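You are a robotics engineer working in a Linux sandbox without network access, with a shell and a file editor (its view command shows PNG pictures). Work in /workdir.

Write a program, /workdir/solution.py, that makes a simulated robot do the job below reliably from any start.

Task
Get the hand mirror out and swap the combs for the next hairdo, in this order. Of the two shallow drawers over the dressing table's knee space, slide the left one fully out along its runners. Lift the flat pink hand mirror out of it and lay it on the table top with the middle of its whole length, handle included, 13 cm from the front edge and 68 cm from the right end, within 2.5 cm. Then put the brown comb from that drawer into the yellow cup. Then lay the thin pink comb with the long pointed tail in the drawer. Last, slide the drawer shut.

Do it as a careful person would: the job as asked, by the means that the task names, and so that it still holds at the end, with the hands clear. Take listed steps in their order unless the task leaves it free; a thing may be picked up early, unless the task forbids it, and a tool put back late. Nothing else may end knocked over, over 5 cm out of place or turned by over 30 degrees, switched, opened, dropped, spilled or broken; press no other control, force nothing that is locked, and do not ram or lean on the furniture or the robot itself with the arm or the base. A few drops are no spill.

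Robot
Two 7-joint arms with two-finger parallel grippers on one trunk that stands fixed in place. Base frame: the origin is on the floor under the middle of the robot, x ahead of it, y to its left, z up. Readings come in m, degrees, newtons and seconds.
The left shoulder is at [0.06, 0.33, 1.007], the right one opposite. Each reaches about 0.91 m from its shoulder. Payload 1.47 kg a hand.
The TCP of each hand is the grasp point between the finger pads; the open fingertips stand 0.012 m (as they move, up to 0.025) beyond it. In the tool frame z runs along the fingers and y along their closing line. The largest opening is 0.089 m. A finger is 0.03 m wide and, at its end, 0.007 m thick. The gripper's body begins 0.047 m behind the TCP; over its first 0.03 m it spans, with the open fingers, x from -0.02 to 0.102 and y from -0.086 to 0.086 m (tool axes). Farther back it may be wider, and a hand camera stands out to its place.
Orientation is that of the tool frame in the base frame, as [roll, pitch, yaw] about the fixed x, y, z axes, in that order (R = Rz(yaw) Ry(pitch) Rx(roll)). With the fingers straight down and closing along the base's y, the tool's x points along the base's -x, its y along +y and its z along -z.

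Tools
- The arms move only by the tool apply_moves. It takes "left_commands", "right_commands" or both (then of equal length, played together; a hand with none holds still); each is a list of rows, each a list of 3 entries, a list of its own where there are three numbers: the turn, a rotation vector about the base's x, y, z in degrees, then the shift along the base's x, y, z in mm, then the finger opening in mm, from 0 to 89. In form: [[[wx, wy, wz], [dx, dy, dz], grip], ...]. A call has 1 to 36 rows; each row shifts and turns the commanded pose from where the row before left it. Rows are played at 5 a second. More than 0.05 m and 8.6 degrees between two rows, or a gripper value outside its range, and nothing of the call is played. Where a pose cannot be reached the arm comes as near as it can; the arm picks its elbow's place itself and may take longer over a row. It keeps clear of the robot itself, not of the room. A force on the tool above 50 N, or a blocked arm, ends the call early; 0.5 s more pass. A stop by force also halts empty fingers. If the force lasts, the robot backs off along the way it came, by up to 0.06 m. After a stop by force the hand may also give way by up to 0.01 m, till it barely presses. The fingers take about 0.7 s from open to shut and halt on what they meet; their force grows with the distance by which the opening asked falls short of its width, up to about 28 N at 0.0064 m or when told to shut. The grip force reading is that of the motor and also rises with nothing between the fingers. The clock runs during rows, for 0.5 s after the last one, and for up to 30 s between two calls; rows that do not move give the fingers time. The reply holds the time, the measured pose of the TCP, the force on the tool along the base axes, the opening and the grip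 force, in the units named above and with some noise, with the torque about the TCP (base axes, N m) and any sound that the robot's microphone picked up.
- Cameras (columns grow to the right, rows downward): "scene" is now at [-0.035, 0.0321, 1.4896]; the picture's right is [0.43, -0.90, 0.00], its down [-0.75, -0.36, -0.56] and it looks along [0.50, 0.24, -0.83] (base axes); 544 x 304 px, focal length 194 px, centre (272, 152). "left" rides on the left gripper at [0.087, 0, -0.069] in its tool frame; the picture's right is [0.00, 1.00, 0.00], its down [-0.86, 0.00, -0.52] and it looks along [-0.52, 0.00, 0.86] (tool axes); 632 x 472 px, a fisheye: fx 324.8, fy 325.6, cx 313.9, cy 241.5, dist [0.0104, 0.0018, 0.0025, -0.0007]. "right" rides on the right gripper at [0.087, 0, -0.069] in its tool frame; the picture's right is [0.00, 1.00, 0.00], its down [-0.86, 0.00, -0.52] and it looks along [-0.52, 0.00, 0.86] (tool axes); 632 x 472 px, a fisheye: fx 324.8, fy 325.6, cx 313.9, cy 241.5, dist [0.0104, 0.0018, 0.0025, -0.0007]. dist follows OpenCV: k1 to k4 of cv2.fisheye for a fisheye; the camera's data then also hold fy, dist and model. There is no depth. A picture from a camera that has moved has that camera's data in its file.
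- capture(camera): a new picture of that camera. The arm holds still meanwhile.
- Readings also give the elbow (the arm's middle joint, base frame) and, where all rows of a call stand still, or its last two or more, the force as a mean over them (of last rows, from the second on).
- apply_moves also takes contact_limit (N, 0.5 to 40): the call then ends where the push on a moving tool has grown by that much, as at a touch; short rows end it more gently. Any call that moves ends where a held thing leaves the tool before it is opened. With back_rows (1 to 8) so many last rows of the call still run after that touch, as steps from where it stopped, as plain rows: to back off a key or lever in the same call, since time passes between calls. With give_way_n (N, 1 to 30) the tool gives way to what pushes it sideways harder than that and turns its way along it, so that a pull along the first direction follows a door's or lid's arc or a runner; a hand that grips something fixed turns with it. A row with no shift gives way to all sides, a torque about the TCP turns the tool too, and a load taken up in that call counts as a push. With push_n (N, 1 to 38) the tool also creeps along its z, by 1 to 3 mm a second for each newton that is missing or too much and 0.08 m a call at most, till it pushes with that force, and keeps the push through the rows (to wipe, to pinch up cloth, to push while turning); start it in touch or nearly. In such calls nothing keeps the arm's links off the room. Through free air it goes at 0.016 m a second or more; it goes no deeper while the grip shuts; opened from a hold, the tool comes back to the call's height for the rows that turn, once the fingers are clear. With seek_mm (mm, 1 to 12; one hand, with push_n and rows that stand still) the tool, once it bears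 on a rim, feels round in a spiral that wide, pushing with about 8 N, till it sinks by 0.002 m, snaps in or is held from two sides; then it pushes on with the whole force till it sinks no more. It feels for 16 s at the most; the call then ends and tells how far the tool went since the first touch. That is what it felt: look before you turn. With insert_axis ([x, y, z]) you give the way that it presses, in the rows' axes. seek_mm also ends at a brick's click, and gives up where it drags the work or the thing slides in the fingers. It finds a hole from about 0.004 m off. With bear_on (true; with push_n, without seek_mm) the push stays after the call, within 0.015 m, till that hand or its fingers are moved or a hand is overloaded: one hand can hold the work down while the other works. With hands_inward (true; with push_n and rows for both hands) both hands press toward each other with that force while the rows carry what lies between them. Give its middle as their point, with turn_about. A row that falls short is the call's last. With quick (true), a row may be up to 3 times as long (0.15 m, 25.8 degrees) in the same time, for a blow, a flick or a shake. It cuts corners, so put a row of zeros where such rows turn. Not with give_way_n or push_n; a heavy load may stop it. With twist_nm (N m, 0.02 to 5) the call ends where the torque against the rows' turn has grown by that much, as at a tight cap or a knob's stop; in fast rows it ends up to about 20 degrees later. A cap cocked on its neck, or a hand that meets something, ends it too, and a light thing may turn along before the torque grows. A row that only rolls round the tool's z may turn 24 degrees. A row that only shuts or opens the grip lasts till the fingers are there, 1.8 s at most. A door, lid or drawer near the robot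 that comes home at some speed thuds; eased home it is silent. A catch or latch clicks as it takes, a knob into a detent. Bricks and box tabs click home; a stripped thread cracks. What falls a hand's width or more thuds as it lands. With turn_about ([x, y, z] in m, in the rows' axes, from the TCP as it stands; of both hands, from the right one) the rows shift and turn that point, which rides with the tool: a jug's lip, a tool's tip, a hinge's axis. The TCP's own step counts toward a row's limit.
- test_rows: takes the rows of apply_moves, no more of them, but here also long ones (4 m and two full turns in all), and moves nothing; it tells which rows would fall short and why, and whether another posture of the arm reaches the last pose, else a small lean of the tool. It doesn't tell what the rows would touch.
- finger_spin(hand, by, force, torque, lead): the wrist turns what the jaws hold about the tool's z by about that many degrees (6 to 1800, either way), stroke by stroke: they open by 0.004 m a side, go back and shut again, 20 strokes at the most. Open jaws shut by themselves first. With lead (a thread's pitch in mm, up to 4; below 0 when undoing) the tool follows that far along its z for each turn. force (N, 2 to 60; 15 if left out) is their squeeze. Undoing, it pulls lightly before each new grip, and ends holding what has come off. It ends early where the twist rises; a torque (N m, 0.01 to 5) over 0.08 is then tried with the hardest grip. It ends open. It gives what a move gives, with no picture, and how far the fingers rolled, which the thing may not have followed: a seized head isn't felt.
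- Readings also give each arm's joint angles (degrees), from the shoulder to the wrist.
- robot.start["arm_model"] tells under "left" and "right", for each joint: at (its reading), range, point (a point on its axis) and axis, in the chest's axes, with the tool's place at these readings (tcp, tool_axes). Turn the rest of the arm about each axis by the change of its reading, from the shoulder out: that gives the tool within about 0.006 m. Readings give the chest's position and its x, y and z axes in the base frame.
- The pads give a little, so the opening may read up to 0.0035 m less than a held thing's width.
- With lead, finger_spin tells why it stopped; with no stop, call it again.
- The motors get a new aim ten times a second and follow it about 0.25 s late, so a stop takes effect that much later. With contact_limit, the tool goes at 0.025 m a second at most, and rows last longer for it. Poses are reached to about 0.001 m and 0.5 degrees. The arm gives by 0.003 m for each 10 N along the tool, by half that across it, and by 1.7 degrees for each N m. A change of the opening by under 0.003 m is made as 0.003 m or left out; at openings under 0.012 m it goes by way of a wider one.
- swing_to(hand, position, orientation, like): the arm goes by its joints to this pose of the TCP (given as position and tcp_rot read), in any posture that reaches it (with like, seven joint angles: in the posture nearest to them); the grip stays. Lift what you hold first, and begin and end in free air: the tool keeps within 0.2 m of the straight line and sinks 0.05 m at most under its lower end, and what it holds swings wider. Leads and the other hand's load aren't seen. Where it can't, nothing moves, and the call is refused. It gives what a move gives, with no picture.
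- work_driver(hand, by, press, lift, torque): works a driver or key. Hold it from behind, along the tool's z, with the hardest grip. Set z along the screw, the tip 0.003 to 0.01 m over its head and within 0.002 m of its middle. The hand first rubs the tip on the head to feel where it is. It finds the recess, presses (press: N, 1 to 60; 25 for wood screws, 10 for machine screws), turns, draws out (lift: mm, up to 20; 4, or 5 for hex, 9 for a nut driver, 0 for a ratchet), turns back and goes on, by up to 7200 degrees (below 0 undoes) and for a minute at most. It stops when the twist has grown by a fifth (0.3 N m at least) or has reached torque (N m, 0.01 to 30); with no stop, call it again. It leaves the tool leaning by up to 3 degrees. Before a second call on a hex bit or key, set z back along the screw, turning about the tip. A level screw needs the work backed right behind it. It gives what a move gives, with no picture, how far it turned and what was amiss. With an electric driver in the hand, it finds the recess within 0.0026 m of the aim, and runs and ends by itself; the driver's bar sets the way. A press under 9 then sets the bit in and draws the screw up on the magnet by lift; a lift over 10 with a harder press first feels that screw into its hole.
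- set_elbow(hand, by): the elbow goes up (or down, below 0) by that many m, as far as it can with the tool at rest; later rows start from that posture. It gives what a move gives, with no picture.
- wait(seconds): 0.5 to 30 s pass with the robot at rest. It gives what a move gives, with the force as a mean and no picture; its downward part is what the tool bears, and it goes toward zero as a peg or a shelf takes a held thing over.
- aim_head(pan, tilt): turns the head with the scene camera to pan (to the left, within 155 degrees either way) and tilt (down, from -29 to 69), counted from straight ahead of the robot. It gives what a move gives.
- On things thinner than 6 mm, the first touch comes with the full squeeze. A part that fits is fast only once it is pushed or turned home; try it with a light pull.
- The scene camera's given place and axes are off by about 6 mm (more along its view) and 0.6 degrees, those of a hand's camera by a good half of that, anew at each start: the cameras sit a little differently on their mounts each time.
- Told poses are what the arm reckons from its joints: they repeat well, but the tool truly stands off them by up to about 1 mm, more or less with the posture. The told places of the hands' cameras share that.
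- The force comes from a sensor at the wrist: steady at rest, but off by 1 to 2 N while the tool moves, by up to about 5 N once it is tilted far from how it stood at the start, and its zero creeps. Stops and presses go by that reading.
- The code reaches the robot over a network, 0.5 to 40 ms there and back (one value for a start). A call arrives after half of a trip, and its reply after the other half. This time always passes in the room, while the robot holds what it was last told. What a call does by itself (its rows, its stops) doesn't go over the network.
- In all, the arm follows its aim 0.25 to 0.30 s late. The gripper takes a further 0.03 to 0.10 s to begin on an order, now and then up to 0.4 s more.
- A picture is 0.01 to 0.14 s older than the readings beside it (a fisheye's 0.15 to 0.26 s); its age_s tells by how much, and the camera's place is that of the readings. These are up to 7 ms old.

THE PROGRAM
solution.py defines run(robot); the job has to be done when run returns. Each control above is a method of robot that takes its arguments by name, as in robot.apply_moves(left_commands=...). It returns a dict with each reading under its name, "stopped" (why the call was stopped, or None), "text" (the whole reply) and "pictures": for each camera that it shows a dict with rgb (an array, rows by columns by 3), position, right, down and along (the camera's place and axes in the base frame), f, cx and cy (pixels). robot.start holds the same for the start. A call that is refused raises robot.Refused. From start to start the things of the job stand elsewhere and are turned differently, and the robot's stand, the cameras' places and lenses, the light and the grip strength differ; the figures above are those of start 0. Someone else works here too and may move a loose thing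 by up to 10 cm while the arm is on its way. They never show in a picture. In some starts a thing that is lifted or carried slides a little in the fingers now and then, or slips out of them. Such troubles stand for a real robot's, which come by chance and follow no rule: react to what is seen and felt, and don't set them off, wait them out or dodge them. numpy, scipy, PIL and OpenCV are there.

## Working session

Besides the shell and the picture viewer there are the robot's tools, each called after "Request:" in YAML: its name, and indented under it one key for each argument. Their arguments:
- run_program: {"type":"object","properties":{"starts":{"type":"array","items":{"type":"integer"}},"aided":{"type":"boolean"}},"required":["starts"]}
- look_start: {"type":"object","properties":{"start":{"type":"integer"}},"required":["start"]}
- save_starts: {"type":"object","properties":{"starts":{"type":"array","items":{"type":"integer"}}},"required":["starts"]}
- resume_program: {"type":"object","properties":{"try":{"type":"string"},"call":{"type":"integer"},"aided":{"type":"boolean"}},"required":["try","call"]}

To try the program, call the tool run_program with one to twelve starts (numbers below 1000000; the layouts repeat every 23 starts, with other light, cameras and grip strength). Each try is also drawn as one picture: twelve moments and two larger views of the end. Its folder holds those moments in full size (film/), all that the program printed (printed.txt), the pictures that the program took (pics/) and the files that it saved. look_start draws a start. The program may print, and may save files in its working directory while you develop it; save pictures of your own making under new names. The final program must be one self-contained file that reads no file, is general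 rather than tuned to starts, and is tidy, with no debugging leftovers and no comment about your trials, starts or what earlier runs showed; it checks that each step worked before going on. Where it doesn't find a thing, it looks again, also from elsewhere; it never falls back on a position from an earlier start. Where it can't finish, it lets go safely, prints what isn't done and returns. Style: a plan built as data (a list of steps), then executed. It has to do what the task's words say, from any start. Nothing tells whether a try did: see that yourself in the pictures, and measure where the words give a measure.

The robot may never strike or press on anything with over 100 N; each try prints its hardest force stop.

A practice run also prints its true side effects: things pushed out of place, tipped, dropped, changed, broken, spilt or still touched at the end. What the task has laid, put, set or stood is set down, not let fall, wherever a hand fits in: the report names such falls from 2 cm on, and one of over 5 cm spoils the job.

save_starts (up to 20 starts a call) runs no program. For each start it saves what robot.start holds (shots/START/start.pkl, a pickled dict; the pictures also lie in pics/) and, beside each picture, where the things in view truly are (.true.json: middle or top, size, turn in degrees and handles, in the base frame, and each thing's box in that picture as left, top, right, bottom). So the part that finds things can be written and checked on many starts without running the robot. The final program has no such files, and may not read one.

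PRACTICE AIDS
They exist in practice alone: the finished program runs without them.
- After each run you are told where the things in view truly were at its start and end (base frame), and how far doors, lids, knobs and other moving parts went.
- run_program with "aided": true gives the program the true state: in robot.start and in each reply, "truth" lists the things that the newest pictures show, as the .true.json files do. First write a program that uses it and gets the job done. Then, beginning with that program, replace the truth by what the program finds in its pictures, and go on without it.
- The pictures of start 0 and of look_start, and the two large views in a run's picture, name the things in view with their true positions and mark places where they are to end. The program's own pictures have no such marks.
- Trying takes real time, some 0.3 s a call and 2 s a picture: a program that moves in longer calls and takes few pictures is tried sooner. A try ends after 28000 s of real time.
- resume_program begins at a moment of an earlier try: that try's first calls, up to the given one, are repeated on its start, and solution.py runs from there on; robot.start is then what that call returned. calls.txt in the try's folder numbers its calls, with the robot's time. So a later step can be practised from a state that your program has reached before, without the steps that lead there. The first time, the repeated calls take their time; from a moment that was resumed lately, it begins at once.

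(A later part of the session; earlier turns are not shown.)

```bash
cd /workdir && cat src/1_head.py src/3_arm.py
```

```text
"""Get the hand mirror out of the dressing table's left drawer and swap the combs.

All planning is done in the table's frame: the origin lies on the floor under the
front edge, at the middle of the left drawer; x runs into the table, y to the left.
A hand pose is [x, y, z, heading, lean, roll] in m and degrees. Heading is the side
that the hand's camera stands on, lean tips the fingers toward that side, and roll
tips them to the left of it; with neither, the fingers point straight down.
"""
import itertools
from dataclasses import dataclass
from functools import lru_cache
from typing import Callable

import cv2
import numpy as np
from scipy.spatial.transform import Rotation

# The dressing table's build (m).
TOP_Z, TOP_UNDERSIDE_Z = 0.76, 0.734
RIGHT_END_Y = -0.959
FRONT_X = 0.003
BAR_X, BAR_Z, BAR_WIDTH = -0.028, 0.685, 0.010
TRAVEL = 0.32
TRAY_Z, TRAY_FRONT_X, TRAY_HALF_WIDTH = 0.65, -0.291, 0.129
FREE_STRIP_DEPTH = 0.26

CUP_HEIGHT, CUP_BOTTOM, CUP_FOOT_RADIUS, CUP_RIM_RADIUS = 0.10, 0.005, 0.029, 0.036

MIRROR_GOAL = np.array([0.13, RIGHT_END_Y + 0.68])

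# How the hands work (m, degrees).
WIDE_OPEN, PRESS_OPENING, BAR_OPENING = 0.089, 0.012, 0.021
PINCH_PLAY = 0.016                   # how much wider than a thing the fingers open
TIGHT, AMPLE = 0.007, 0.02           # the least clearance for a hand, and more than it needs
HOVER, NEARBY = 0.06, 0.015          # height of the last look, and what may be corrected from there
MIRROR_SAG = -32                     # the mirror's head may sink this far while it is held
DIP = 0.12                           # from over the cup's rim down to its bottom
BAR_DEPTH = 0.011                    # how far beyond the TCP the drawer's bar is held
STEEP_ROLL, SLIGHT_ROLL = -48, -13   # the hand's slant on the bar: near the table, and near the trunk
REGRIP_AT = 0.12                     # how far out the drawer is when the slant is changed


class Setback(Exception):
    """Something did not go as planned; the step may be tried again."""


def turn_z(degrees):
    cos, sin = np.cos(np.radians(degrees)), np.sin(np.radians(degrees))
    return np.array([[cos, -sin, 0.0], [sin, cos, 0.0], [0.0, 0.0, 1.0]])


def direction(degrees):
    return turn_z(degrees)[:, 0]


def bearing(vector):
    return np.degrees(np.arctan2(vector[1], vector[0]))


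def wrap(degrees, around=0.0):
    return (degrees - around + 180.0) % 360.0 - 180.0 + around


def lattice(*axes):
    return np.stack(np.meshgrid(*axes, indexing="ij"), -1).astype(float)


def climb(score, start, steps, halvings=4):
    """Pattern search for the nearest maximum of score; gives (arguments, value)."""
    best, steps = np.array(start, float), np.array(steps, float)
    top = score(best)
    moves = [np.array(m) for m in itertools.product((-1, 0, 1), repeat=len(best)) if any(m)]
    for _ in range(halvings):
        for _ in range(8):
            value, trial = max(((score(best + m * steps), best + m * steps) for m in moves),
                               key=lambda pair: pair[0])
            if value <= top:
                break
            best, top = trial, value
        steps /= 2
    return best, top


@dataclass(frozen=True)
class Frame:
    """A rigid placement: where an origin lies and where its axes (columns) point."""
    origin: np.ndarray
    axes: np.ndarray

    @classmethod
    def level(cls, x, y, z, yaw, flipped=False):
        side = -1.0 if flipped else 1.0
        return cls(np.array([x, y, z], float), turn_z(yaw) * [1.0, side, side])

    @classmethod
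    def of_hand(cls, pose):
        tilt = Rotation.from_rotvec([pose[5], -pose[4], 0.0], degrees=True).as_matrix()
        return cls(np.array(pose[:3], float), turn_z(pose[3]) @ tilt * [1.0, -1.0, -1.0])

    def hand_pose(self):
        turn = Rotation.from_matrix(self.axes * [1.0, -1.0, -1.0])
        heading = 2 * np.degrees(np.arctan2(*turn.as_quat()[2:]))
        roll, back, _ = (Rotation.from_matrix(turn_z(-heading)) * turn).as_rotvec(degrees=True)
        return np.array([*self.origin, wrap(heading), -back, roll])

    def __call__(self, points):
        return np.asarray(points, float) @ self.axes.T + self.origin

    def __matmul__(self, inner):
        return Frame(self(inner.origin), self.axes @ inner.axes)

    def inverse(self):
        return Frame(-self.origin @ self.axes, self.axes.T)

    def shifted(self, shift):
        return Frame(self.origin + shift, self.axes)

    @property
    def yaw(self):
        return bearing(self.axes[:, 0])


# ---------------------------------------------------------------- the hand's shape

def fingertip_depth(opening):
    """How far the fingertips stand beyond the TCP; they swing on links."""
    return np.sqrt(0.0547 ** 2 - (opening / 2 - 0.0095) ** 2) - 0.030


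def finger_boxes(opening):
    """Pads, their backing and the links, as (x, y, z) ranges in tool axes."""
    pad, tip = opening / 2, fingertip_depth(opening)
    knuckle = np.interp(opening, [0, 0.03, 0.055, 0.089], [0.053, 0.065, 0.075, 0.086])
    one_side = [((-0.015, 0.015), (pad, pad + 0.007), (tip - 0.040, tip)),
                ((-0.009, 0.009), (pad + 0.007, pad + 0.014), (tip - 0.040, tip - 0.010)),
                ((-0.014, 0.014), (pad, pad + 0.025), (tip - 0.070, tip - 0.042)),
                ((-0.007, 0.007), (pad + 0.025, knuckle), (tip - 0.076, tip - 0.060))]
    return one_side + [(x, (-y[1], -y[0]), z) for x, y, z in one_side]


HOUSING = ((-0.026, 0.026), (-0.050, 0.050), (-0.090, -0.047))
BODY_BOXES = [HOUSING,
              ((-0.038, 0.038), (-0.050, 0.050), (-0.200, -0.090)),
              ((-0.060, -0.035), (-0.025, 0.025), (-0.122, -0.080)),
              ((0.070, 0.108), (-0.014, 0.014), (-0.100, -0.058)),
              ((0.038, 0.075), (-0.006, 0.006), (-0.125, -0.090))]


def box_points(box, spacing):
    axes = [np.linspace(low, high, int(np.ceil((high - low) / spacing)) + 1) for low, high in box]
    points = lattice(*axes).reshape(-1, 3)
    on_faces = (np.isclose(points, np.min(box, 1)) | np.isclose(points, np.max(box, 1))).sum(1)
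    return points[on_faces >= 2]


@lru_cache(maxsize=None)
def hand_points(opening_mm):
    """Points on the edges of the fingers, the gripper, its camera and the wrist."""
    wrist = [0.125 * direction(angle) - [0, 0, back] for angle in range(0, 360, 20) for back in (0.225, 0.27)]
    return np.vstack([box_points(box, 0.015) for box in finger_boxes(opening_mm / 1000) + BODY_BOXES] + [wrist])


def resting_pose(point, heading, lean, opening):
    """The pose in which the lowest edge of the fingertips lies at point."""
    edge = [-0.015 * np.sign(lean), 0.0, fingertip_depth(opening)]
    return np.array([*(point - Frame.of_hand([0, 0, 0, heading, lean, 0])(edge)), heading, lean, 0.0])


def moved(pose, x=0.0, y=0.0, z=0.0):
    return np.add(pose, [x, y, z, 0.0, 0.0, 0.0])


def backed_off(pose, distance):
    return moved(pose, *(-distance * Frame.of_hand(pose).axes[:, 2]))


def between(start, end, step, turn):
    """Evenly spaced poses after start, up to end; the fingers' direction changes the shortest way."""
    def with_tilt_turned(pose, sense):
        return np.array([*pose[:4], *turn_z(sense * pose[3])[:2, :2] @ pose[4:]])

    first, last = with_tilt_turned(start, 1), with_tilt_turned(end, 1)
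    count = max(1.0, np.linalg.norm((last - first)[:3]) / step, np.linalg.norm((last - first)[3:]) / turn)
    return [with_tilt_turned(pose, -1) for pose in np.linspace(first, last, int(np.ceil(count)) + 1)[1:]]


# ---------------------------------------------------------------- the room and the arms

class Room:
    """What the hands have to keep clear of."""

    FIXED = [((0.001, 0.6), (-1.0, 1.0), (TOP_UNDERSIDE_Z, TOP_Z)),      # table top
             ((0.003, 0.6), (0.14, 1.0), (0.0, TOP_Z)),                  # left of the drawer
             ((0.003, 0.6), (-1.0, -0.14), (0.0, TOP_Z)),                # right of the drawer
             ((-0.035, 0.0), (-1.0, -0.26), (0.0, BAR_Z + BAR_WIDTH)),   # the other handles
             ((FREE_STRIP_DEPTH, 0.6), (-1.0, 1.0), (TOP_Z, 0.80)),      # low things on the top
             ((0.34, 0.6), (-1.0, 1.0), (TOP_Z, 1.15)),                  # tall things at the back
             ((0.08, 0.6), (0.40, 1.0), (TOP_Z, 0.96)),                  # things at the left end
             ((-0.42, 0.0), (0.235, 0.7), (0.0, 0.77)),                  # the high chair
             ((-0.21, -0.08), (0.275, 0.41), (0.0, 0.96))]               # what stands on its tray

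    def __init__(self):
        self.drawer_out = 0.0
        self.cup = None
        self.cup_is_filled = False

    def boxes(self):
        front, side = TRAY_FRONT_X + TRAVEL - self.drawer_out, TRAY_HALF_WIDTH
        return np.array(self.FIXED + [
            ((front, 0.4), (-side, side), (0.0, TRAY_Z)),
            ((front, 0.4), (side, side + 0.012), (0.0, 0.708)),
            ((front, 0.4), (-side - 0.012, -side), (0.0, 0.708)),
            ((front - 0.026, front), (-0.162, 0.162), (0.0, 0.729)),
            ((front - 0.062, front), (-0.065, 0.065), (0.0, BAR_Z + BAR_WIDTH / 2))])

    def clearance(self, points):
        """The least distance from any of the points to anything in the room."""
        boxes = self.boxes()
        outside = np.maximum(boxes[:, :, 0] - points[:, None], points[:, None] - boxes[:, :, 1])
        least = (np.linalg.norm(outside.clip(0), axis=-1) + outside.max(-1).clip(None, 0)).min()
        if self.cup is not None:
            over_rim = points[:, 2] - TOP_Z - CUP_HEIGHT
            stands_out = 0.08 if self.cup_is_filled else 0.0
            radius = CUP_RIM_RADIUS + 0.35 * over_rim.clip(-0.01, stands_out)
            beside = np.linalg.norm(points[:, :2] - self.cup, axis=1) - radius
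            least = min(least, np.maximum(beside, over_rim - stands_out).min())
        return least

    def hand_clearance(self, pose, opening, surface_z=0.0, load=None):
        """Clearance of a hand and its load, leaving aside the surface that it works on."""
        points = hand_points(round(opening * 1000))
        if load is not None:
            points = np.vstack([points, load.seat(load.thing.outline), load.grip(load.thing.outline)])
        points = Frame.of_hand(pose)(points)
        points[:, 2] = points[:, 2].clip(surface_z + AMPLE)
        return self.clearance(points)


@dataclass(frozen=True)
class Load:
    """A thing in the fingers. In tool axes: its frame were it level, and where it is pinched."""
    thing: FlatThing
    seat: Frame
    pivot: np.ndarray
    sag: float = 0.0

    @classmethod
    def pinched(cls, thing, pinch, flipped=False):
        lying = Frame.level(0, 0, thing.thickness / 2, 0, flipped)
        point = lying([pinch.along, pinch.across, 0.0])
        to_tool = Frame.of_hand(resting_pose(point * [1, 1, 0], pinch.heading, pinch.lean, pinch.width)).inverse()
        return cls(thing, to_tool @ lying, to_tool(point))

    @property
    def grip(self):
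        tilt = Rotation.from_euler("y", self.sag, degrees=True).as_matrix()
        return Frame(self.pivot - tilt @ self.pivot, tilt) @ self.seat

    def slid(self, by, sag):
        return Load(self.thing, self.seat.shifted(by * self.seat.axes[:, 0]), self.pivot, sag)


class Arm:
    """One arm, moved and read in the table's frame."""

    def __init__(self, job, side):
        self.job, self.robot, self.side = job, job.robot, side
        self.outward = 1.0 if side == "left" else -1.0
        self.asked_opening = self.opening
        self.load = None
        self.mount_error = np.zeros(3)
        self.mount_error = mount_error(self.view(job.robot.start))

    def reading(self, name):
        return self.job.readings[f"{self.side}_{name}"]

    @property
    def opening(self):
        return self.reading("opening")

    @property
    def shoulder(self):
        return self.job.table.inverse()([0.06, 0.33 * self.outward, 1.007])

    @property
    def in_base(self):
        turn = Rotation.from_euler("xyz", self.reading("tcp_rot"), degrees=True)
        return Frame(np.array(self.reading("position")), turn.as_matrix())

    @property
    def frame(self):
        return self.job.table.inverse() @ self.in_base

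    @property
    def pose(self):
        return self.unwound(self.frame.hand_pose())

    @property
    def parking(self):
        """A pose out of the other arm's way, from which the camera overlooks the table top."""
        return np.array([-0.02, 0.36 if self.side == "left" else -0.45, 1.05, 0.0, 30.0, -22.0 * self.outward])

    def azimuth(self, point):
        return bearing(np.subtract(point[:2], self.shoulder[:2]))

    def unwound(self, pose):
        """The pose with its heading counted the way that the wrist turns to it."""
        return np.array([*pose[:3], wrap(pose[3], self.azimuth(pose)), *pose[4:]])

    def reaches(self, pose, reserve=0.004):
        hand = Frame.of_hand(pose)
        wrist = hand([0.0, 0.0, -0.2467]) - self.shoulder
        along = wrist @ hand.axes[:, 2]
        stretch = np.hypot(along, np.sqrt(wrist @ wrist - along ** 2) - 0.076)
        return stretch < 0.64 - reserve and abs(wrap(pose[3] - self.azimuth(pose))) < 165 - 2000 * reserve

    def call(self, control, **arguments):
        self.job.readings = getattr(self.robot, control)(**arguments)
        return self.job.readings["stopped"]

    def play(self, path, step, turn=6.5, start=None, **options):
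        """Sends the hand along the path in short rows; gives the reason if it was stopped.

        Rows count from the commanded pose: give it as start while a force holds the hand back from it.
        """
        poses = [self.pose if start is None else start]
        for pose in path:
            poses.extend(between(poses[-1], self.unwound(pose), step, turn))
        frames = [self.job.table @ Frame.of_hand(pose) for pose in poses]
        rows = [[Rotation.from_matrix(after.axes @ before.axes.T).as_rotvec(degrees=True).tolist(),
                 (1000 * (after.origin - before.origin)).tolist(), min(89.0, 1000 * self.asked_opening)]
                for before, after in zip(frames, frames[1:])]
        for first in range(0, len(rows), 36):
            stopped = self.call("apply_moves", **{f"{self.side}_commands": rows[first:first + 36]}, **options)
            if stopped:
                return stopped
        return None

    def move(self, *path, step=0.03):
        stopped = self.play(path, step)
        if stopped:
            raise Setback(stopped)
        self.check_arrival(path[-1])

    def feel(self, *path, limit, step=0.003):
        """Moves slowly until something pushes back; tells whether it did."""
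        stopped = self.play(path, step, 3.0, contact_limit=limit)
        if not stopped:
            self.check_arrival(path[-1])
        elif "force" not in stopped:
            raise Setback(stopped)
        return bool(stopped)

    def is_at(self, pose, metres, degrees):
        miss = self.pose - self.unwound(pose)
        return np.linalg.norm(miss[:3]) < metres and np.abs(miss[3:]).max() < degrees

    def check_arrival(self, pose):
        if not self.is_at(pose, 0.012, 6.0):
            note("  miss", self.pose - self.unwound(pose))  #dbg
            raise Setback(f"the {self.side} arm did not get where it was sent")

    def set_fingers(self, opening):
        self.asked_opening = opening
        self.call("apply_moves", **{f"{self.side}_commands": [[[0, 0, 0], [0, 0, 0], min(89.0, 1000 * opening)]]})

    def travel(self, pose, opening=None):
        """Goes to the pose through free air, with the fingers no wider than they have to be."""
        if opening is not None and opening < self.asked_opening - 0.002:
            self.set_fingers(opening)
        if not self.is_at(pose, 0.001, 1.0):
            self.move(*plan_route(self, self.unwound(pose)), step=0.02 if self.load else 0.035)
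        if opening is not None and opening > self.asked_opening + 0.002:
            self.set_fingers(opening)

    def swing_to_parking(self):
        """Takes up a posture with the elbow high and the wrist unwound."""
        goal = self.job.table @ Frame.of_hand(self.parking)
        self.call("swing_to", hand=self.side, position=goal.origin.tolist(), like=[0, -10, 0, 100, 0, 55, 0],
                  orientation=Rotation.from_matrix(goal.axes).as_euler("xyz", degrees=True).tolist())

    def park(self):
        if not self.is_at(self.parking, 0.03, 5.0):
            self.travel(self.parking, WIDE_OPEN)
            self.swing_to_parking()

    def view(self, reply):
        return View(reply["pictures"][self.side], self.job.table, self.in_base, self.opening, self.mount_error)

    def look(self):
        self.call("wait", seconds=0.5)
        return self.view(self.robot.capture(camera=self.side))
```

```bash
cd /workdir && cat src/2_see.py
```

```text
# ---------------------------------------------------------------- seeing

def ramp(value, zero, one):
    return np.clip((value - zero) / (one - zero), 0.0, 1.0)


def pixel_values(image, pixels):
    flat = np.clip(pixels.reshape(-1, 2), -9, 9999).astype(np.float32)
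    padded = np.pad(flat, ((0, -len(flat) % 512), (0, 0))).reshape(-1, 512, 2)
    values = cv2.remap(image, padded, None, cv2.INTER_LINEAR).reshape(-1, *image.shape[2:])
    return values[:len(flat)].reshape(pixels.shape[:-1] + image.shape[2:])


class View:
    """A hand camera's picture, with colours taken relative to the white furniture."""

    def __init__(self, picture, table, hand, opening, mount_error=(0.0, 0.0, 0.0)):
        from_base = table.inverse()
        self.hand, self.opening = from_base @ hand, opening
        self.eye = from_base(picture["position"]) + self.hand.axes @ mount_error
        self.axes = np.array([picture[key] for key in ("right", "down", "along")]) @ table.axes
        self.focal = np.array([picture["f"], picture["fy"]])
        self.centre = np.array([picture["cx"], picture["cy"]])
        self.distortion = np.array([*picture["dist"][::-1], 1.0])
        rgb = cv2.GaussianBlur(np.asarray(picture["rgb"], np.float32), (0, 0), 0.7)
        red, green, blue = np.moveaxis(np.log(rgb + 8.0), -1, 0)
        pale = (green > np.quantile(green, 0.4)) & (rgb.max(-1) < 250)
        self.light = green
        self.red, self.blue = (c - green - np.median((c - green)[pale]) for c in (red, blue))
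        self.yellow = ramp(-self.blue, 0.35, 0.65) * ramp(self.red + 0.45 * self.blue, 0.1, 0.0)
        rows, columns = np.indices(green.shape)
        in_lens = np.hypot(columns - self.centre[0], rows - self.centre[1]) < 1.06 * self.focal[0]
        self.clear = in_lens.astype(np.float32)
        for box in finger_boxes(opening):
            self.hide(self.hand(box_points(box, 0.01)))

    def hide(self, points):
        """Marks the part of the picture that these points span as not showing the room."""
        hull = cv2.convexHull(np.round(self.project(points)).astype(np.int32))
        cv2.fillConvexPoly(self.clear, hull, 0)
        cv2.polylines(self.clear, [hull], True, 0, 6)

    def project(self, points):
        local = (points - self.eye) @ self.axes.T
        across = np.maximum(np.hypot(local[..., 0], local[..., 1]), 1e-9)
        angle = np.minimum(np.arctan2(across, local[..., 2]), 1.5)
        bent = angle * np.polyval(self.distortion, angle ** 2)
        return local[..., :2] * (bent / across)[..., None] * self.focal + self.centre

    def at(self, image, points):
        return pixel_values(image, self.project(points))

    def sees_under_top(self, points):
        """False for points in the drawer that the table top hides."""
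        slope = (self.eye[0] - points[..., 0]) / (self.eye[2] - points[..., 2])
        passing_x = points[..., 0] + slope * (np.where(slope < 0, TOP_UNDERSIDE_Z, TOP_Z) - points[..., 2])
        return (points[..., 2] > TOP_UNDERSIDE_Z) | (passing_x < 0)


def mount_error(view):
    """How far the camera sits from its told place (tool axes), judged by where the fingertips show."""
    pad, tip = view.opening / 2, fingertip_depth(view.opening)
    edges = np.array([((0.015, pad + 0.007, tip - 0.009), (0.015, pad + 0.007, tip - 0.001)),
                      ((0.015, pad + 0.006, tip), (0.015, pad + 0.003, tip)),
                      ((0.012, pad, tip - 0.0005), (-0.012, pad, tip - 0.0005)),
                      ((-0.0145, pad, tip - 0.003), (-0.0145, pad, tip - 0.025))])
    edges = np.vstack([edges, edges[:, ::-1] * [1, -1, 1]])
    points = np.linspace(edges[:, 0], edges[:, 1], 8, axis=1)
    light = cv2.GaussianBlur(view.light, (0, 0), 1.0)

    def contrast(errors):
        pixels = view.project(view.hand(points - errors[..., None, None, :]))
        along = np.gradient(pixels, axis=-2)
        outward = along[..., ::-1] * [-1, 1] / np.linalg.norm(along, axis=-1, keepdims=True)
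        step = pixel_values(light, pixels + 2 * outward) - pixel_values(light, pixels - 2 * outward)
        return np.tanh(step).mean((-1, -2))

    errors = lattice(*[np.arange(-0.012, 0.0121, 0.001)] * 3).reshape(-1, 3)
    error, best = climb(contrast, errors[contrast(errors).argmax()], [0.0005] * 3, 2)
    note("  mount", error, best)  #dbg
    return error if best > 0.2 else np.zeros(3)


# Lines of the shut dressing table: their two ends, and whether they are an edge or a gap.
TABLE_LINES = [
    ((0.003, -0.163, 0.645), (0.003, -0.163, 0.725), "gap"),
    ((0.003, -0.489, 0.645), (0.003, -0.489, 0.725), "gap"),
    ((0.002, 0.150, 0.731), (0.002, -0.480, 0.731), "gap"),
    ((0.003, 0.164, 0.450), (0.003, 0.164, 0.720), "edge"),
    ((0.003, 0.140, 0.637), (0.003, -0.150, 0.637), "edge"),
    ((0.003, -0.170, 0.637), (0.003, -0.470, 0.637), "edge"),
    ((0.003, -0.929, 0.450), (0.003, -0.929, 0.720), "edge"),
    ((0.020, RIGHT_END_Y + 0.004, TOP_Z), (0.220, RIGHT_END_Y + 0.004, TOP_Z), "edge"),
    ((BAR_X, 0.050, BAR_Z), (BAR_X, -0.050, BAR_Z), "bar"),
    ((BAR_X, -0.275, BAR_Z), (BAR_X, -0.375, BAR_Z), "bar"),
]


def table_evidence(view, blur, yaw, shifts):
    """How well the table's lines show in the view, for each of several placements."""
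    light = cv2.GaussianBlur(view.light, (0, 0), blur)
    total, seen = 0.0, 0.0
    for start, end, kind in TABLE_LINES:
        points = np.linspace(start, end, 8) @ turn_z(yaw).T + shifts[:, None]
        pixels = view.project(points)
        along = np.gradient(pixels, axis=1)
        across = along[..., ::-1] * [1, -1] / np.linalg.norm(along, axis=-1, keepdims=True).clip(1e-6)
        reach = 2.0 * blur
        if kind == "bar":
            reach += view.focal[0] * BAR_WIDTH / 2 / np.linalg.norm(points - view.eye, axis=-1)[..., None]
        before, on, after = (pixel_values(light, pixels + k * reach * across) for k in (-1, 0, 1))
        contrast = {"edge": np.abs(before - after) - np.abs(before + after - 2 * on),
                    "gap": 3.0 * (np.minimum(before, after) - on),
                    "bar": np.minimum(np.abs(before - on), np.abs(after - on))}[kind].clip(0)
        clear = pixel_values(view.clear, pixels + reach * across) * pixel_values(view.clear, pixels - reach * across)
        total = total + (clear * contrast / (contrast + 0.12)).mean(1)
        seen = seen + clear.mean(1)
    return total / np.maximum(seen, 4.0)


def fit_table(views, x_range, y_range, yaw_range):
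    """The table's placement in the views' frame, and the share of its lines that show."""
    middle = np.array([np.mean(x_range), np.mean(y_range), np.mean(yaw_range)])
    span = np.array([np.ptp(x_range), np.ptp(y_range), np.ptp(yaw_range)]) / 2
    for blur, step, turn in ((3.0, 0.008, 2.0), (1.5, 0.003, 0.5), (1.0, 0.001, 0.15)):
        xs, ys, yaws = (m + s * np.arange(-(r // s), r // s + 1) for m, r, s in zip(middle, span, (step, step, turn)))
        shifts = lattice(xs, ys, [0.0]).reshape(-1, 3)
        scores = np.array([np.mean([table_evidence(v, blur, yaw, shifts) for v in views], 0) for yaw in yaws])
        which_yaw, which_shift = np.unravel_index(scores.argmax(), scores.shape)
        middle = np.array([*shifts[which_shift, :2], yaws[which_yaw]])
        span = np.minimum(span, [3 * step, 3 * step, 2 * turn])
    return Frame.level(middle[0], middle[1], 0.0, middle[2]), scores.max()


def mirror_cover(a, b):
    """Share of the colour at a place along (a) and across (b) a thing; NaN: anything."""
    from_head = np.hypot(a - 0.06, b)
    half_width = np.interp(a, [-0.1175, -0.112, -0.1, -0.02, 0.004], [0, 0.009, 0.013, 0.0095, 0.013], 0, 0)
    return np.where(from_head < 0.052, np.nan, (from_head < 0.0575) | (np.abs(b) < half_width))


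def comb_cover(a, b):
    return ((np.abs(a) < 0.0875) & (np.abs(b) < 0.02)) * np.where(b > 0.003, 1.0, 0.7)


def tail_comb_cover(a, b):
    half_width = np.interp(a, [-0.11, 0.005, 0.11], [0.001, 0.0045, 0.005], 0, 0)
    spine = np.abs(b - np.interp(a, [-0.11, 0.005], [-0.011, -0.009])) < half_width
    teeth = (a > 0.005) & (a < 0.11) & (np.abs(b) < 0.014)
    return np.maximum(spine, 0.55 * teeth)


def pale_pink(view):
    return ramp(view.red, 0.03, 0.27) * ramp(view.blue, -0.02, 0.06) * ramp(view.red, 0.9, 0.6)


def deep_pink(view):
    return ramp(view.red, 0.1, 0.9) * ramp(view.blue - 0.25 * view.red, -0.05, 0.05)


def brown(view):
    warmth = view.red - view.blue
    warm = ramp(warmth, -0.05, 0.28) * ramp(warmth, 0.75, 0.5) * ramp(view.blue, 0.12, 0.03)
    return 0.55 * warm + 0.55 * (5.0 - view.light)


@dataclass(frozen=True)
class Pinch:
    """A way to take a flat thing by its edges, in the thing's own axes."""
    along: float
    across: float
    width: float
    heading: float
    lean: float
    cost: float


class FlatThing:
    """A flat thing: how it looks, where to pinch it, and where to press to slide it."""

    def __init__(self, name, thickness, lift, cover, colour, pinches, press_points):
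        self.name, self.thickness, self.lift, self.colour = name, thickness, lift, colour
        self.pinches, self.press_points = pinches, press_points
        grid = lattice(np.arange(-0.1305, 0.131, 0.0015), np.arange(-0.0705, 0.071, 0.0015), [0.0])[:, :, 0]
        share = cover(grid[..., 0], grid[..., 1])
        body = share != 0
        near = cv2.dilate(body.astype(np.uint8), np.ones((11, 11), np.uint8)) > 0
        used = near & ~np.isnan(share)
        self.samples, self.shares = grid[used], share[used]
        rim = body & (cv2.erode(body.astype(np.uint8), np.ones((3, 3), np.uint8)) == 0)
        self.outline = grid[rim][::7]

    def match(self, view, colour, clear, frame):
        """How well the thing, placed at frame, explains the colours: (likeness, contrast)."""
        points = frame(self.samples)
        pixels = view.project(points)
        weight = pixel_values(clear, pixels) * view.sees_under_top(points)
        visible = weight @ self.shares / self.shares.sum()
        if visible < 0.15:
            return 0.0, 0.0
        (spread, shared), (_, seen_spread) = np.cov(self.shares, pixel_values(colour, pixels), aweights=weight)
        likeness = shared / np.sqrt(spread * (seen_spread + 0.01) + 1e-9)
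        return likeness * min(1.0, visible / 0.5) ** 0.2, shared / (spread + 1e-9)


MIRROR = FlatThing(
    "hand mirror", 0.012, 0.14, mirror_cover, pale_pink,
    [Pinch(-0.021, 0.0, 0.022, 0, 0, 0.0)],
    [(-0.015, 0.0)])
COMB = FlatThing(
    "brown comb", 0.004, 0.06, comb_cover, brown,
    [Pinch(0.055, 0.0, 0.040, 0, 0, 0.0), Pinch(-0.055, 0.0, 0.040, 180, 0, 0.0)],
    [(a, b) for b in (0.0, -0.009, 0.009) for a in (0.0, -0.03, 0.03, -0.06, 0.06)])
TAIL_COMB = FlatThing(
    "tail comb", 0.004, 0.04, tail_comb_cover, deep_pink,
    [Pinch(a, b, width, heading, lean, 10 * abs(a - 0.045) + abs(lean) / 40)
     for a, b, width in [(0.025, 0, 0.028), (0.045, 0, 0.028), (0.065, 0, 0.028), (0.09, 0, 0.028),
                         (-0.018, -0.0095, 0.008), (-0.035, -0.01, 0.007)]
     for heading in (0, 180) for lean in (0, 12, -12, 24, -24)],
    [(0.04, -0.005), (0.08, -0.005), (0.0, -0.009), (-0.035, -0.01)])


def find_lying(view, thing, x_range, y_range, surface_z, least_likeness=0.65):
    """The frame of a thing that lies in the given area, or None."""
    cell, half = 0.003, 44
    z = surface_z + thing.thickness / 2
    colour, clear = thing.colour(view), view.clear * (view.yellow < 0.2)
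    ground = lattice(*(np.arange(low - half * cell, high + half * cell, cell) for low, high in (x_range, y_range)),
                     [z])[:, :, 0]
    weight = view.at(clear, ground) * view.sees_under_top(ground)
    seen = view.at(colour, ground)
    guesses = []
    for yaw in range(0, 360, 6):
        cells = tuple(np.round(thing.samples @ turn_z(yaw).T / cell)[:, :2].astype(int).clip(-half, half).T + half)

        def total(image, values):
            stamp = np.zeros((2 * half + 1,) * 2, np.float32)
            np.add.at(stamp, cells, values / len(thing.shares))
            return cv2.matchTemplate(image.astype(np.float32), stamp, cv2.TM_CCORR)

        ones = np.ones_like(thing.shares)
        visible = total(weight, ones).clip(1e-3)
        share, shown = total(weight, thing.shares) / visible, total(weight * seen, ones) / visible
        shared = total(weight * seen, thing.shares) / visible - share * shown
        spread = (total(weight * seen ** 2, ones) / visible - shown ** 2).clip(0)
        score = shared / np.sqrt(spread + 0.01) * np.minimum(1.0, visible / 0.5)
        row, column = np.unravel_index(score.argmax(), score.shape)
        guesses.append((score.max(), [*ground[row + half, column + half, :2], yaw]))
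    fits = []
    peaks = [g for i, g in enumerate(guesses) if g[0] >= max(guesses[i - 1][0], guesses[(i + 1) % len(guesses)][0])]
    for (_, guess), flipped in itertools.product(sorted(peaks, reverse=True)[:3], (False, True)):
        def frame_of(place):
            return Frame.level(place[0], place[1], z, place[2], flipped)

        place, likeness = climb(lambda p: thing.match(view, colour, clear, frame_of(p))[0], guess, [0.003, 0.003, 2.4], 3)
        fits.append((likeness, frame_of(place)))
    likeness, frame = max(fits, key=lambda fit: fit[0])
    contrast = thing.match(view, colour, clear, frame)[1]
    note("  find", thing.name, frame.origin, round(frame.yaw, 1), "likeness %.2f contrast %.2f" % (likeness, contrast))  #dbg
    return frame if likeness > least_likeness and contrast > 0.4 else None


CUP_OUTLINE = np.array([radius * direction(angle) + [0, 0, TOP_Z + height] for angle in range(0, 360, 15)
                        for radius, height in ((CUP_FOOT_RADIUS, 0.0), (CUP_RIM_RADIUS, CUP_HEIGHT))])


def cup_silhouette(view, place):
    hull = cv2.convexHull(np.round(16 * view.project(CUP_OUTLINE + [*place, 0.0])).astype(np.int32))
    return cv2.fillConvexPoly(np.zeros(view.clear.shape, np.uint8), hull, 1, shift=4)


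def yellow_share(view, region):
    """How much of what shows of the region is yellow; NaN if too little of it shows."""
    shown = region * view.clear
    return np.average(view.yellow, weights=shown) if shown.sum() > 200 else np.nan


def find_cup(view, near=None):
    """Where the upright yellow cup stands on the table's front strip (or just near a place), or None."""
    vote = (view.yellow - 0.4) * view.clear
    if near is None:
        places = lattice(np.arange(0.0, 0.32, 0.01), np.arange(-0.6, 0.45, 0.01), [0.0]).reshape(-1, 3)
        near = places[view.at(vote, places[:, None] + CUP_OUTLINE * [0.7, 0.7, 1.0]).sum(1).argmax(), :2]

    def votes(place):
        return vote[cup_silhouette(view, place) > 0].sum()

    guesses = near + lattice(*[np.arange(-0.02, 0.021, 0.01)] * 2).reshape(-1, 2)
    place, _ = climb(votes, max(guesses, key=votes), [0.004, 0.004])
    inside = cup_silhouette(view, place)
    around = cv2.dilate(inside, np.ones((21, 21), np.uint8)) - inside
    note("  cup", place, "%.2f %.2f" % (yellow_share(view, inside), yellow_share(view, around)))  #dbg
    return place if yellow_share(view, inside) > 0.5 and yellow_share(view, around) < 0.12 else None
```

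```bash
cd /workdir && cat src/4_plan.py
```

```text
# ---------------------------------------------------------------- planning

def along_path(path, step=0.02, turn=10.0):
    return itertools.chain([path[0]], *(between(a, b, step, turn) for a, b in zip(path, path[1:])))


def plan_route(arm, target):
    """Waypoints of a short way to the target that keeps the hand and its load clear of the room."""
    start, weights = arm.pose, np.array([1, 1, 1, 0.001, 0.001, 0.001])

    def clearance(pose):
        return arm.job.room.hand_clearance(pose, arm.opening, load=arm.load)

    ends = [(end, clearance(end)) for end in (start, target)]

    def is_free(pose):
        needed = min(free + 0.2 * np.linalg.norm(np.delete((pose - end) * weights, 2)) for end, free in ends)
        near_start = np.linalg.norm((pose - start) * weights) < 0.03
        return (near_start or arm.reaches(pose, 0.0)) and clearance(pose) > min(needed, AMPLE) - 0.002

    routes = [[start, target]]
    for z in np.arange(min(start[2], target[2]), 1.16, 0.03):
        first, last = (moved(end, z=max(0.0, z - end[2])) for end in (start, target))
        routes.append([start, first, last, target])
        for x, y in itertools.product((-0.15, 0.0), (-0.2, 0.0, 0.15)):
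            for turns in ((start, start), (start, target), (target, target)):
                routes.append([start, first, *(np.array([x, y, z, *end[3:]]) for end in turns), last, target])
    for route in sorted(routes, key=lambda r: np.linalg.norm(np.diff(r, axis=0) * weights, axis=1).sum()):
        if all(map(is_free, route)) and all(map(is_free, along_path(route))):
            return route[1:]
    note("  no route", start, target, [f for _, f in ends])  #dbg
    raise Setback(f"there is no free way for the {arm.side} arm")


@dataclass(frozen=True)
class Grasp:
    """A planned pinch; pose is where the open fingertips touch the surface."""
    arm: Arm
    pose: np.ndarray
    opening: float
    pinch: Pinch

    @property
    def hover(self):
        return moved(self.pose, z=HOVER)


@dataclass(frozen=True)
class Slide:
    """A planned slide; pose is where the fingertips touch the thing."""
    arm: Arm
    pose: np.ndarray
    shift: np.ndarray
    opening: float = PRESS_OPENING

    @property
    def poised(self):
        return moved(self.pose, z=0.008)

    @property
    def hover(self):
        return backed_off(self.poised, HOVER)

    @property
    def path(self):
        end = moved(self.pose, *self.shift)
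        return [self.hover, self.poised, self.pose, end, moved(end, z=0.03)]


def surface_under(thing, place):
    return place.origin[2] - thing.thickness / 2


def path_clearance(arm, path, opening, surface_z, least):
    """The clearance along a path, or None if that is under least or the path is out of reach."""
    free = AMPLE
    if not all(arm.reaches(pose) for pose in path):
        return None
    for pose in along_path(path):
        free = min(free, arm.job.room.hand_clearance(pose, opening, surface_z))
        if free < least:
            return None
    return free


def possible_grasps(arms, thing, place, least):
    """Yields (cost, grasp) for each way to pinch the thing where it lies and lift it straight up."""
    surface_z = surface_under(thing, place)
    if surface_z < TOP_UNDERSIDE_Z and place(thing.outline)[:, 0].max() > -least:
        return
    for (rank, arm), pinch in itertools.product(enumerate(arms), thing.pinches):
        opening, point = pinch.width + PINCH_PLAY, [*place([pinch.along, pinch.across, 0.0])[:2], surface_z]
        grasp = Grasp(arm, resting_pose(point, place.yaw + pinch.heading, pinch.lean, opening), opening, pinch)
        free = path_clearance(arm, [grasp.pose, grasp.hover], opening, surface_z, least)
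        if free is not None:
            wrist_turn = abs(wrap(grasp.pose[3] - arm.azimuth(grasp.pose)))
            at_hand = arm.is_at(grasp.hover, NEARBY, 10.0)
            yield pinch.cost + 0.4 * rank + 40 * (AMPLE - free) + wrist_turn / 600 - at_hand, grasp


def cheapest(options):
    return min(options, key=lambda option: option[0], default=(None, None))[1]


def possible_presses(arms, thing, place, shift):
    """Yields (cost, slide) for each way to press on the thing and slide it by shift."""
    surface_z = surface_under(thing, place)
    for arm, (rank, point), heading, lean in itertools.product(
            arms, enumerate(thing.press_points), (0, 45, -45, 90, -90), (0, 25, 45)):
        top = [*place([*point, 0.0])[:2], surface_z + thing.thickness]
        slide = Slide(arm, resting_pose(top, heading, lean, PRESS_OPENING), shift)
        free = path_clearance(arm, slide.path, PRESS_OPENING, surface_z, TIGHT)
        if free is not None:
            yield 100 * (AMPLE - free) + 0.03 * rank + abs(lean - 25) / 200 + abs(heading) / 300, slide


def plan_slide(job, arms, thing, place):
    """A short slide that brings the thing to where one of the arms has room to pinch it."""
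    in_drawer = place.origin[2] < TOP_Z
    outline = place(thing.outline) + [0, 0, AMPLE]
    gap = min(job.room.clearance(outline) - 0.002, 0.008)
    for length, angle in itertools.product(np.arange(0.03, 0.25, 0.015), (180, 0, 150, 210, 90, 270, 120, 240, 45, 315)):
        shift = length * direction(angle)
        there = place.shifted(shift)
        if not in_drawer and there.origin[0] < 0.05:
            continue
        if any(job.room.clearance(outline + share * shift) < gap for share in (0.25, 0.5, 0.75, 1.0)):
            continue
        if next(possible_grasps(arms, thing, place.shifted(shift - 0.01 * direction(angle)), 0.016), None):
            slide = cheapest(possible_presses([job.right] if in_drawer else arms, thing, place, shift))
            if slide:
                return slide
    return None


def plan_laying(arm, spots, surface_z):
    """Poses that bring the load down, its lowest end first, to lie at the best of the spots (x, y, yaw)."""
    load, room, options = arm.load, arm.job.room, []
    flipped = load.seat.axes[2, 2] > 0
    for rank, (x, y, yaw) in enumerate(spots):
        lying = Frame.level(x, y, surface_z + load.thing.thickness / 2, yaw, flipped)
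        hand = lying @ load.seat.inverse()
        low_end = load.thing.outline[(hand @ load.grip)(load.thing.outline)[:, 2].argmin()]
        path = [moved(hand.hand_pose(), *(lying(low_end) - (hand @ load.slid(0, sag).grip)(low_end)))
                for sag in np.linspace(load.sag, 0, 2 + int(abs(load.sag) / 10))]
        path.insert(0, moved(path[0], z=0.03))
        free = path_clearance(arm, path + [moved(path[-1], z=HOVER)], arm.opening + PINCH_PLAY, surface_z, TIGHT)
        around = room.clearance(lying(load.thing.outline) + [0, 0, AMPLE])
        if free is not None and around > TIGHT:
            wrist_turn = abs(wrap(path[0][3] - arm.azimuth(path[0])))
            options.append((40 * (AMPLE - min(free, around)) + 0.03 * rank + wrist_turn / 900, path))
    return cheapest(options)


def plan_dip(arm, load, cup):
    """The pose in which the comb, held upright by its upper end, stands on the cup's bottom."""
    ends = load.grip([[-0.0875, 0, 0], [0.0875, 0, 0]])
    foot = ends[ends[:, 0].argmin()]
    for slant, swerve in itertools.product((10, 5, 15), (0, 15, -15, 30, -30)):
        heading = arm.azimuth(cup) + swerve
        pose = np.array([0, 0, 0, heading, 90 - slant - load.sag, 0])
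        pose[:3] = [*cup, TOP_Z + CUP_BOTTOM] - 0.0004 * slant * direction(heading) - Frame.of_hand(pose)(foot)
        if path_clearance(arm, [pose, moved(pose, z=DIP)], 0.04 + PINCH_PLAY, 0.0, 0.010) is not None:
            return pose
    return None
```

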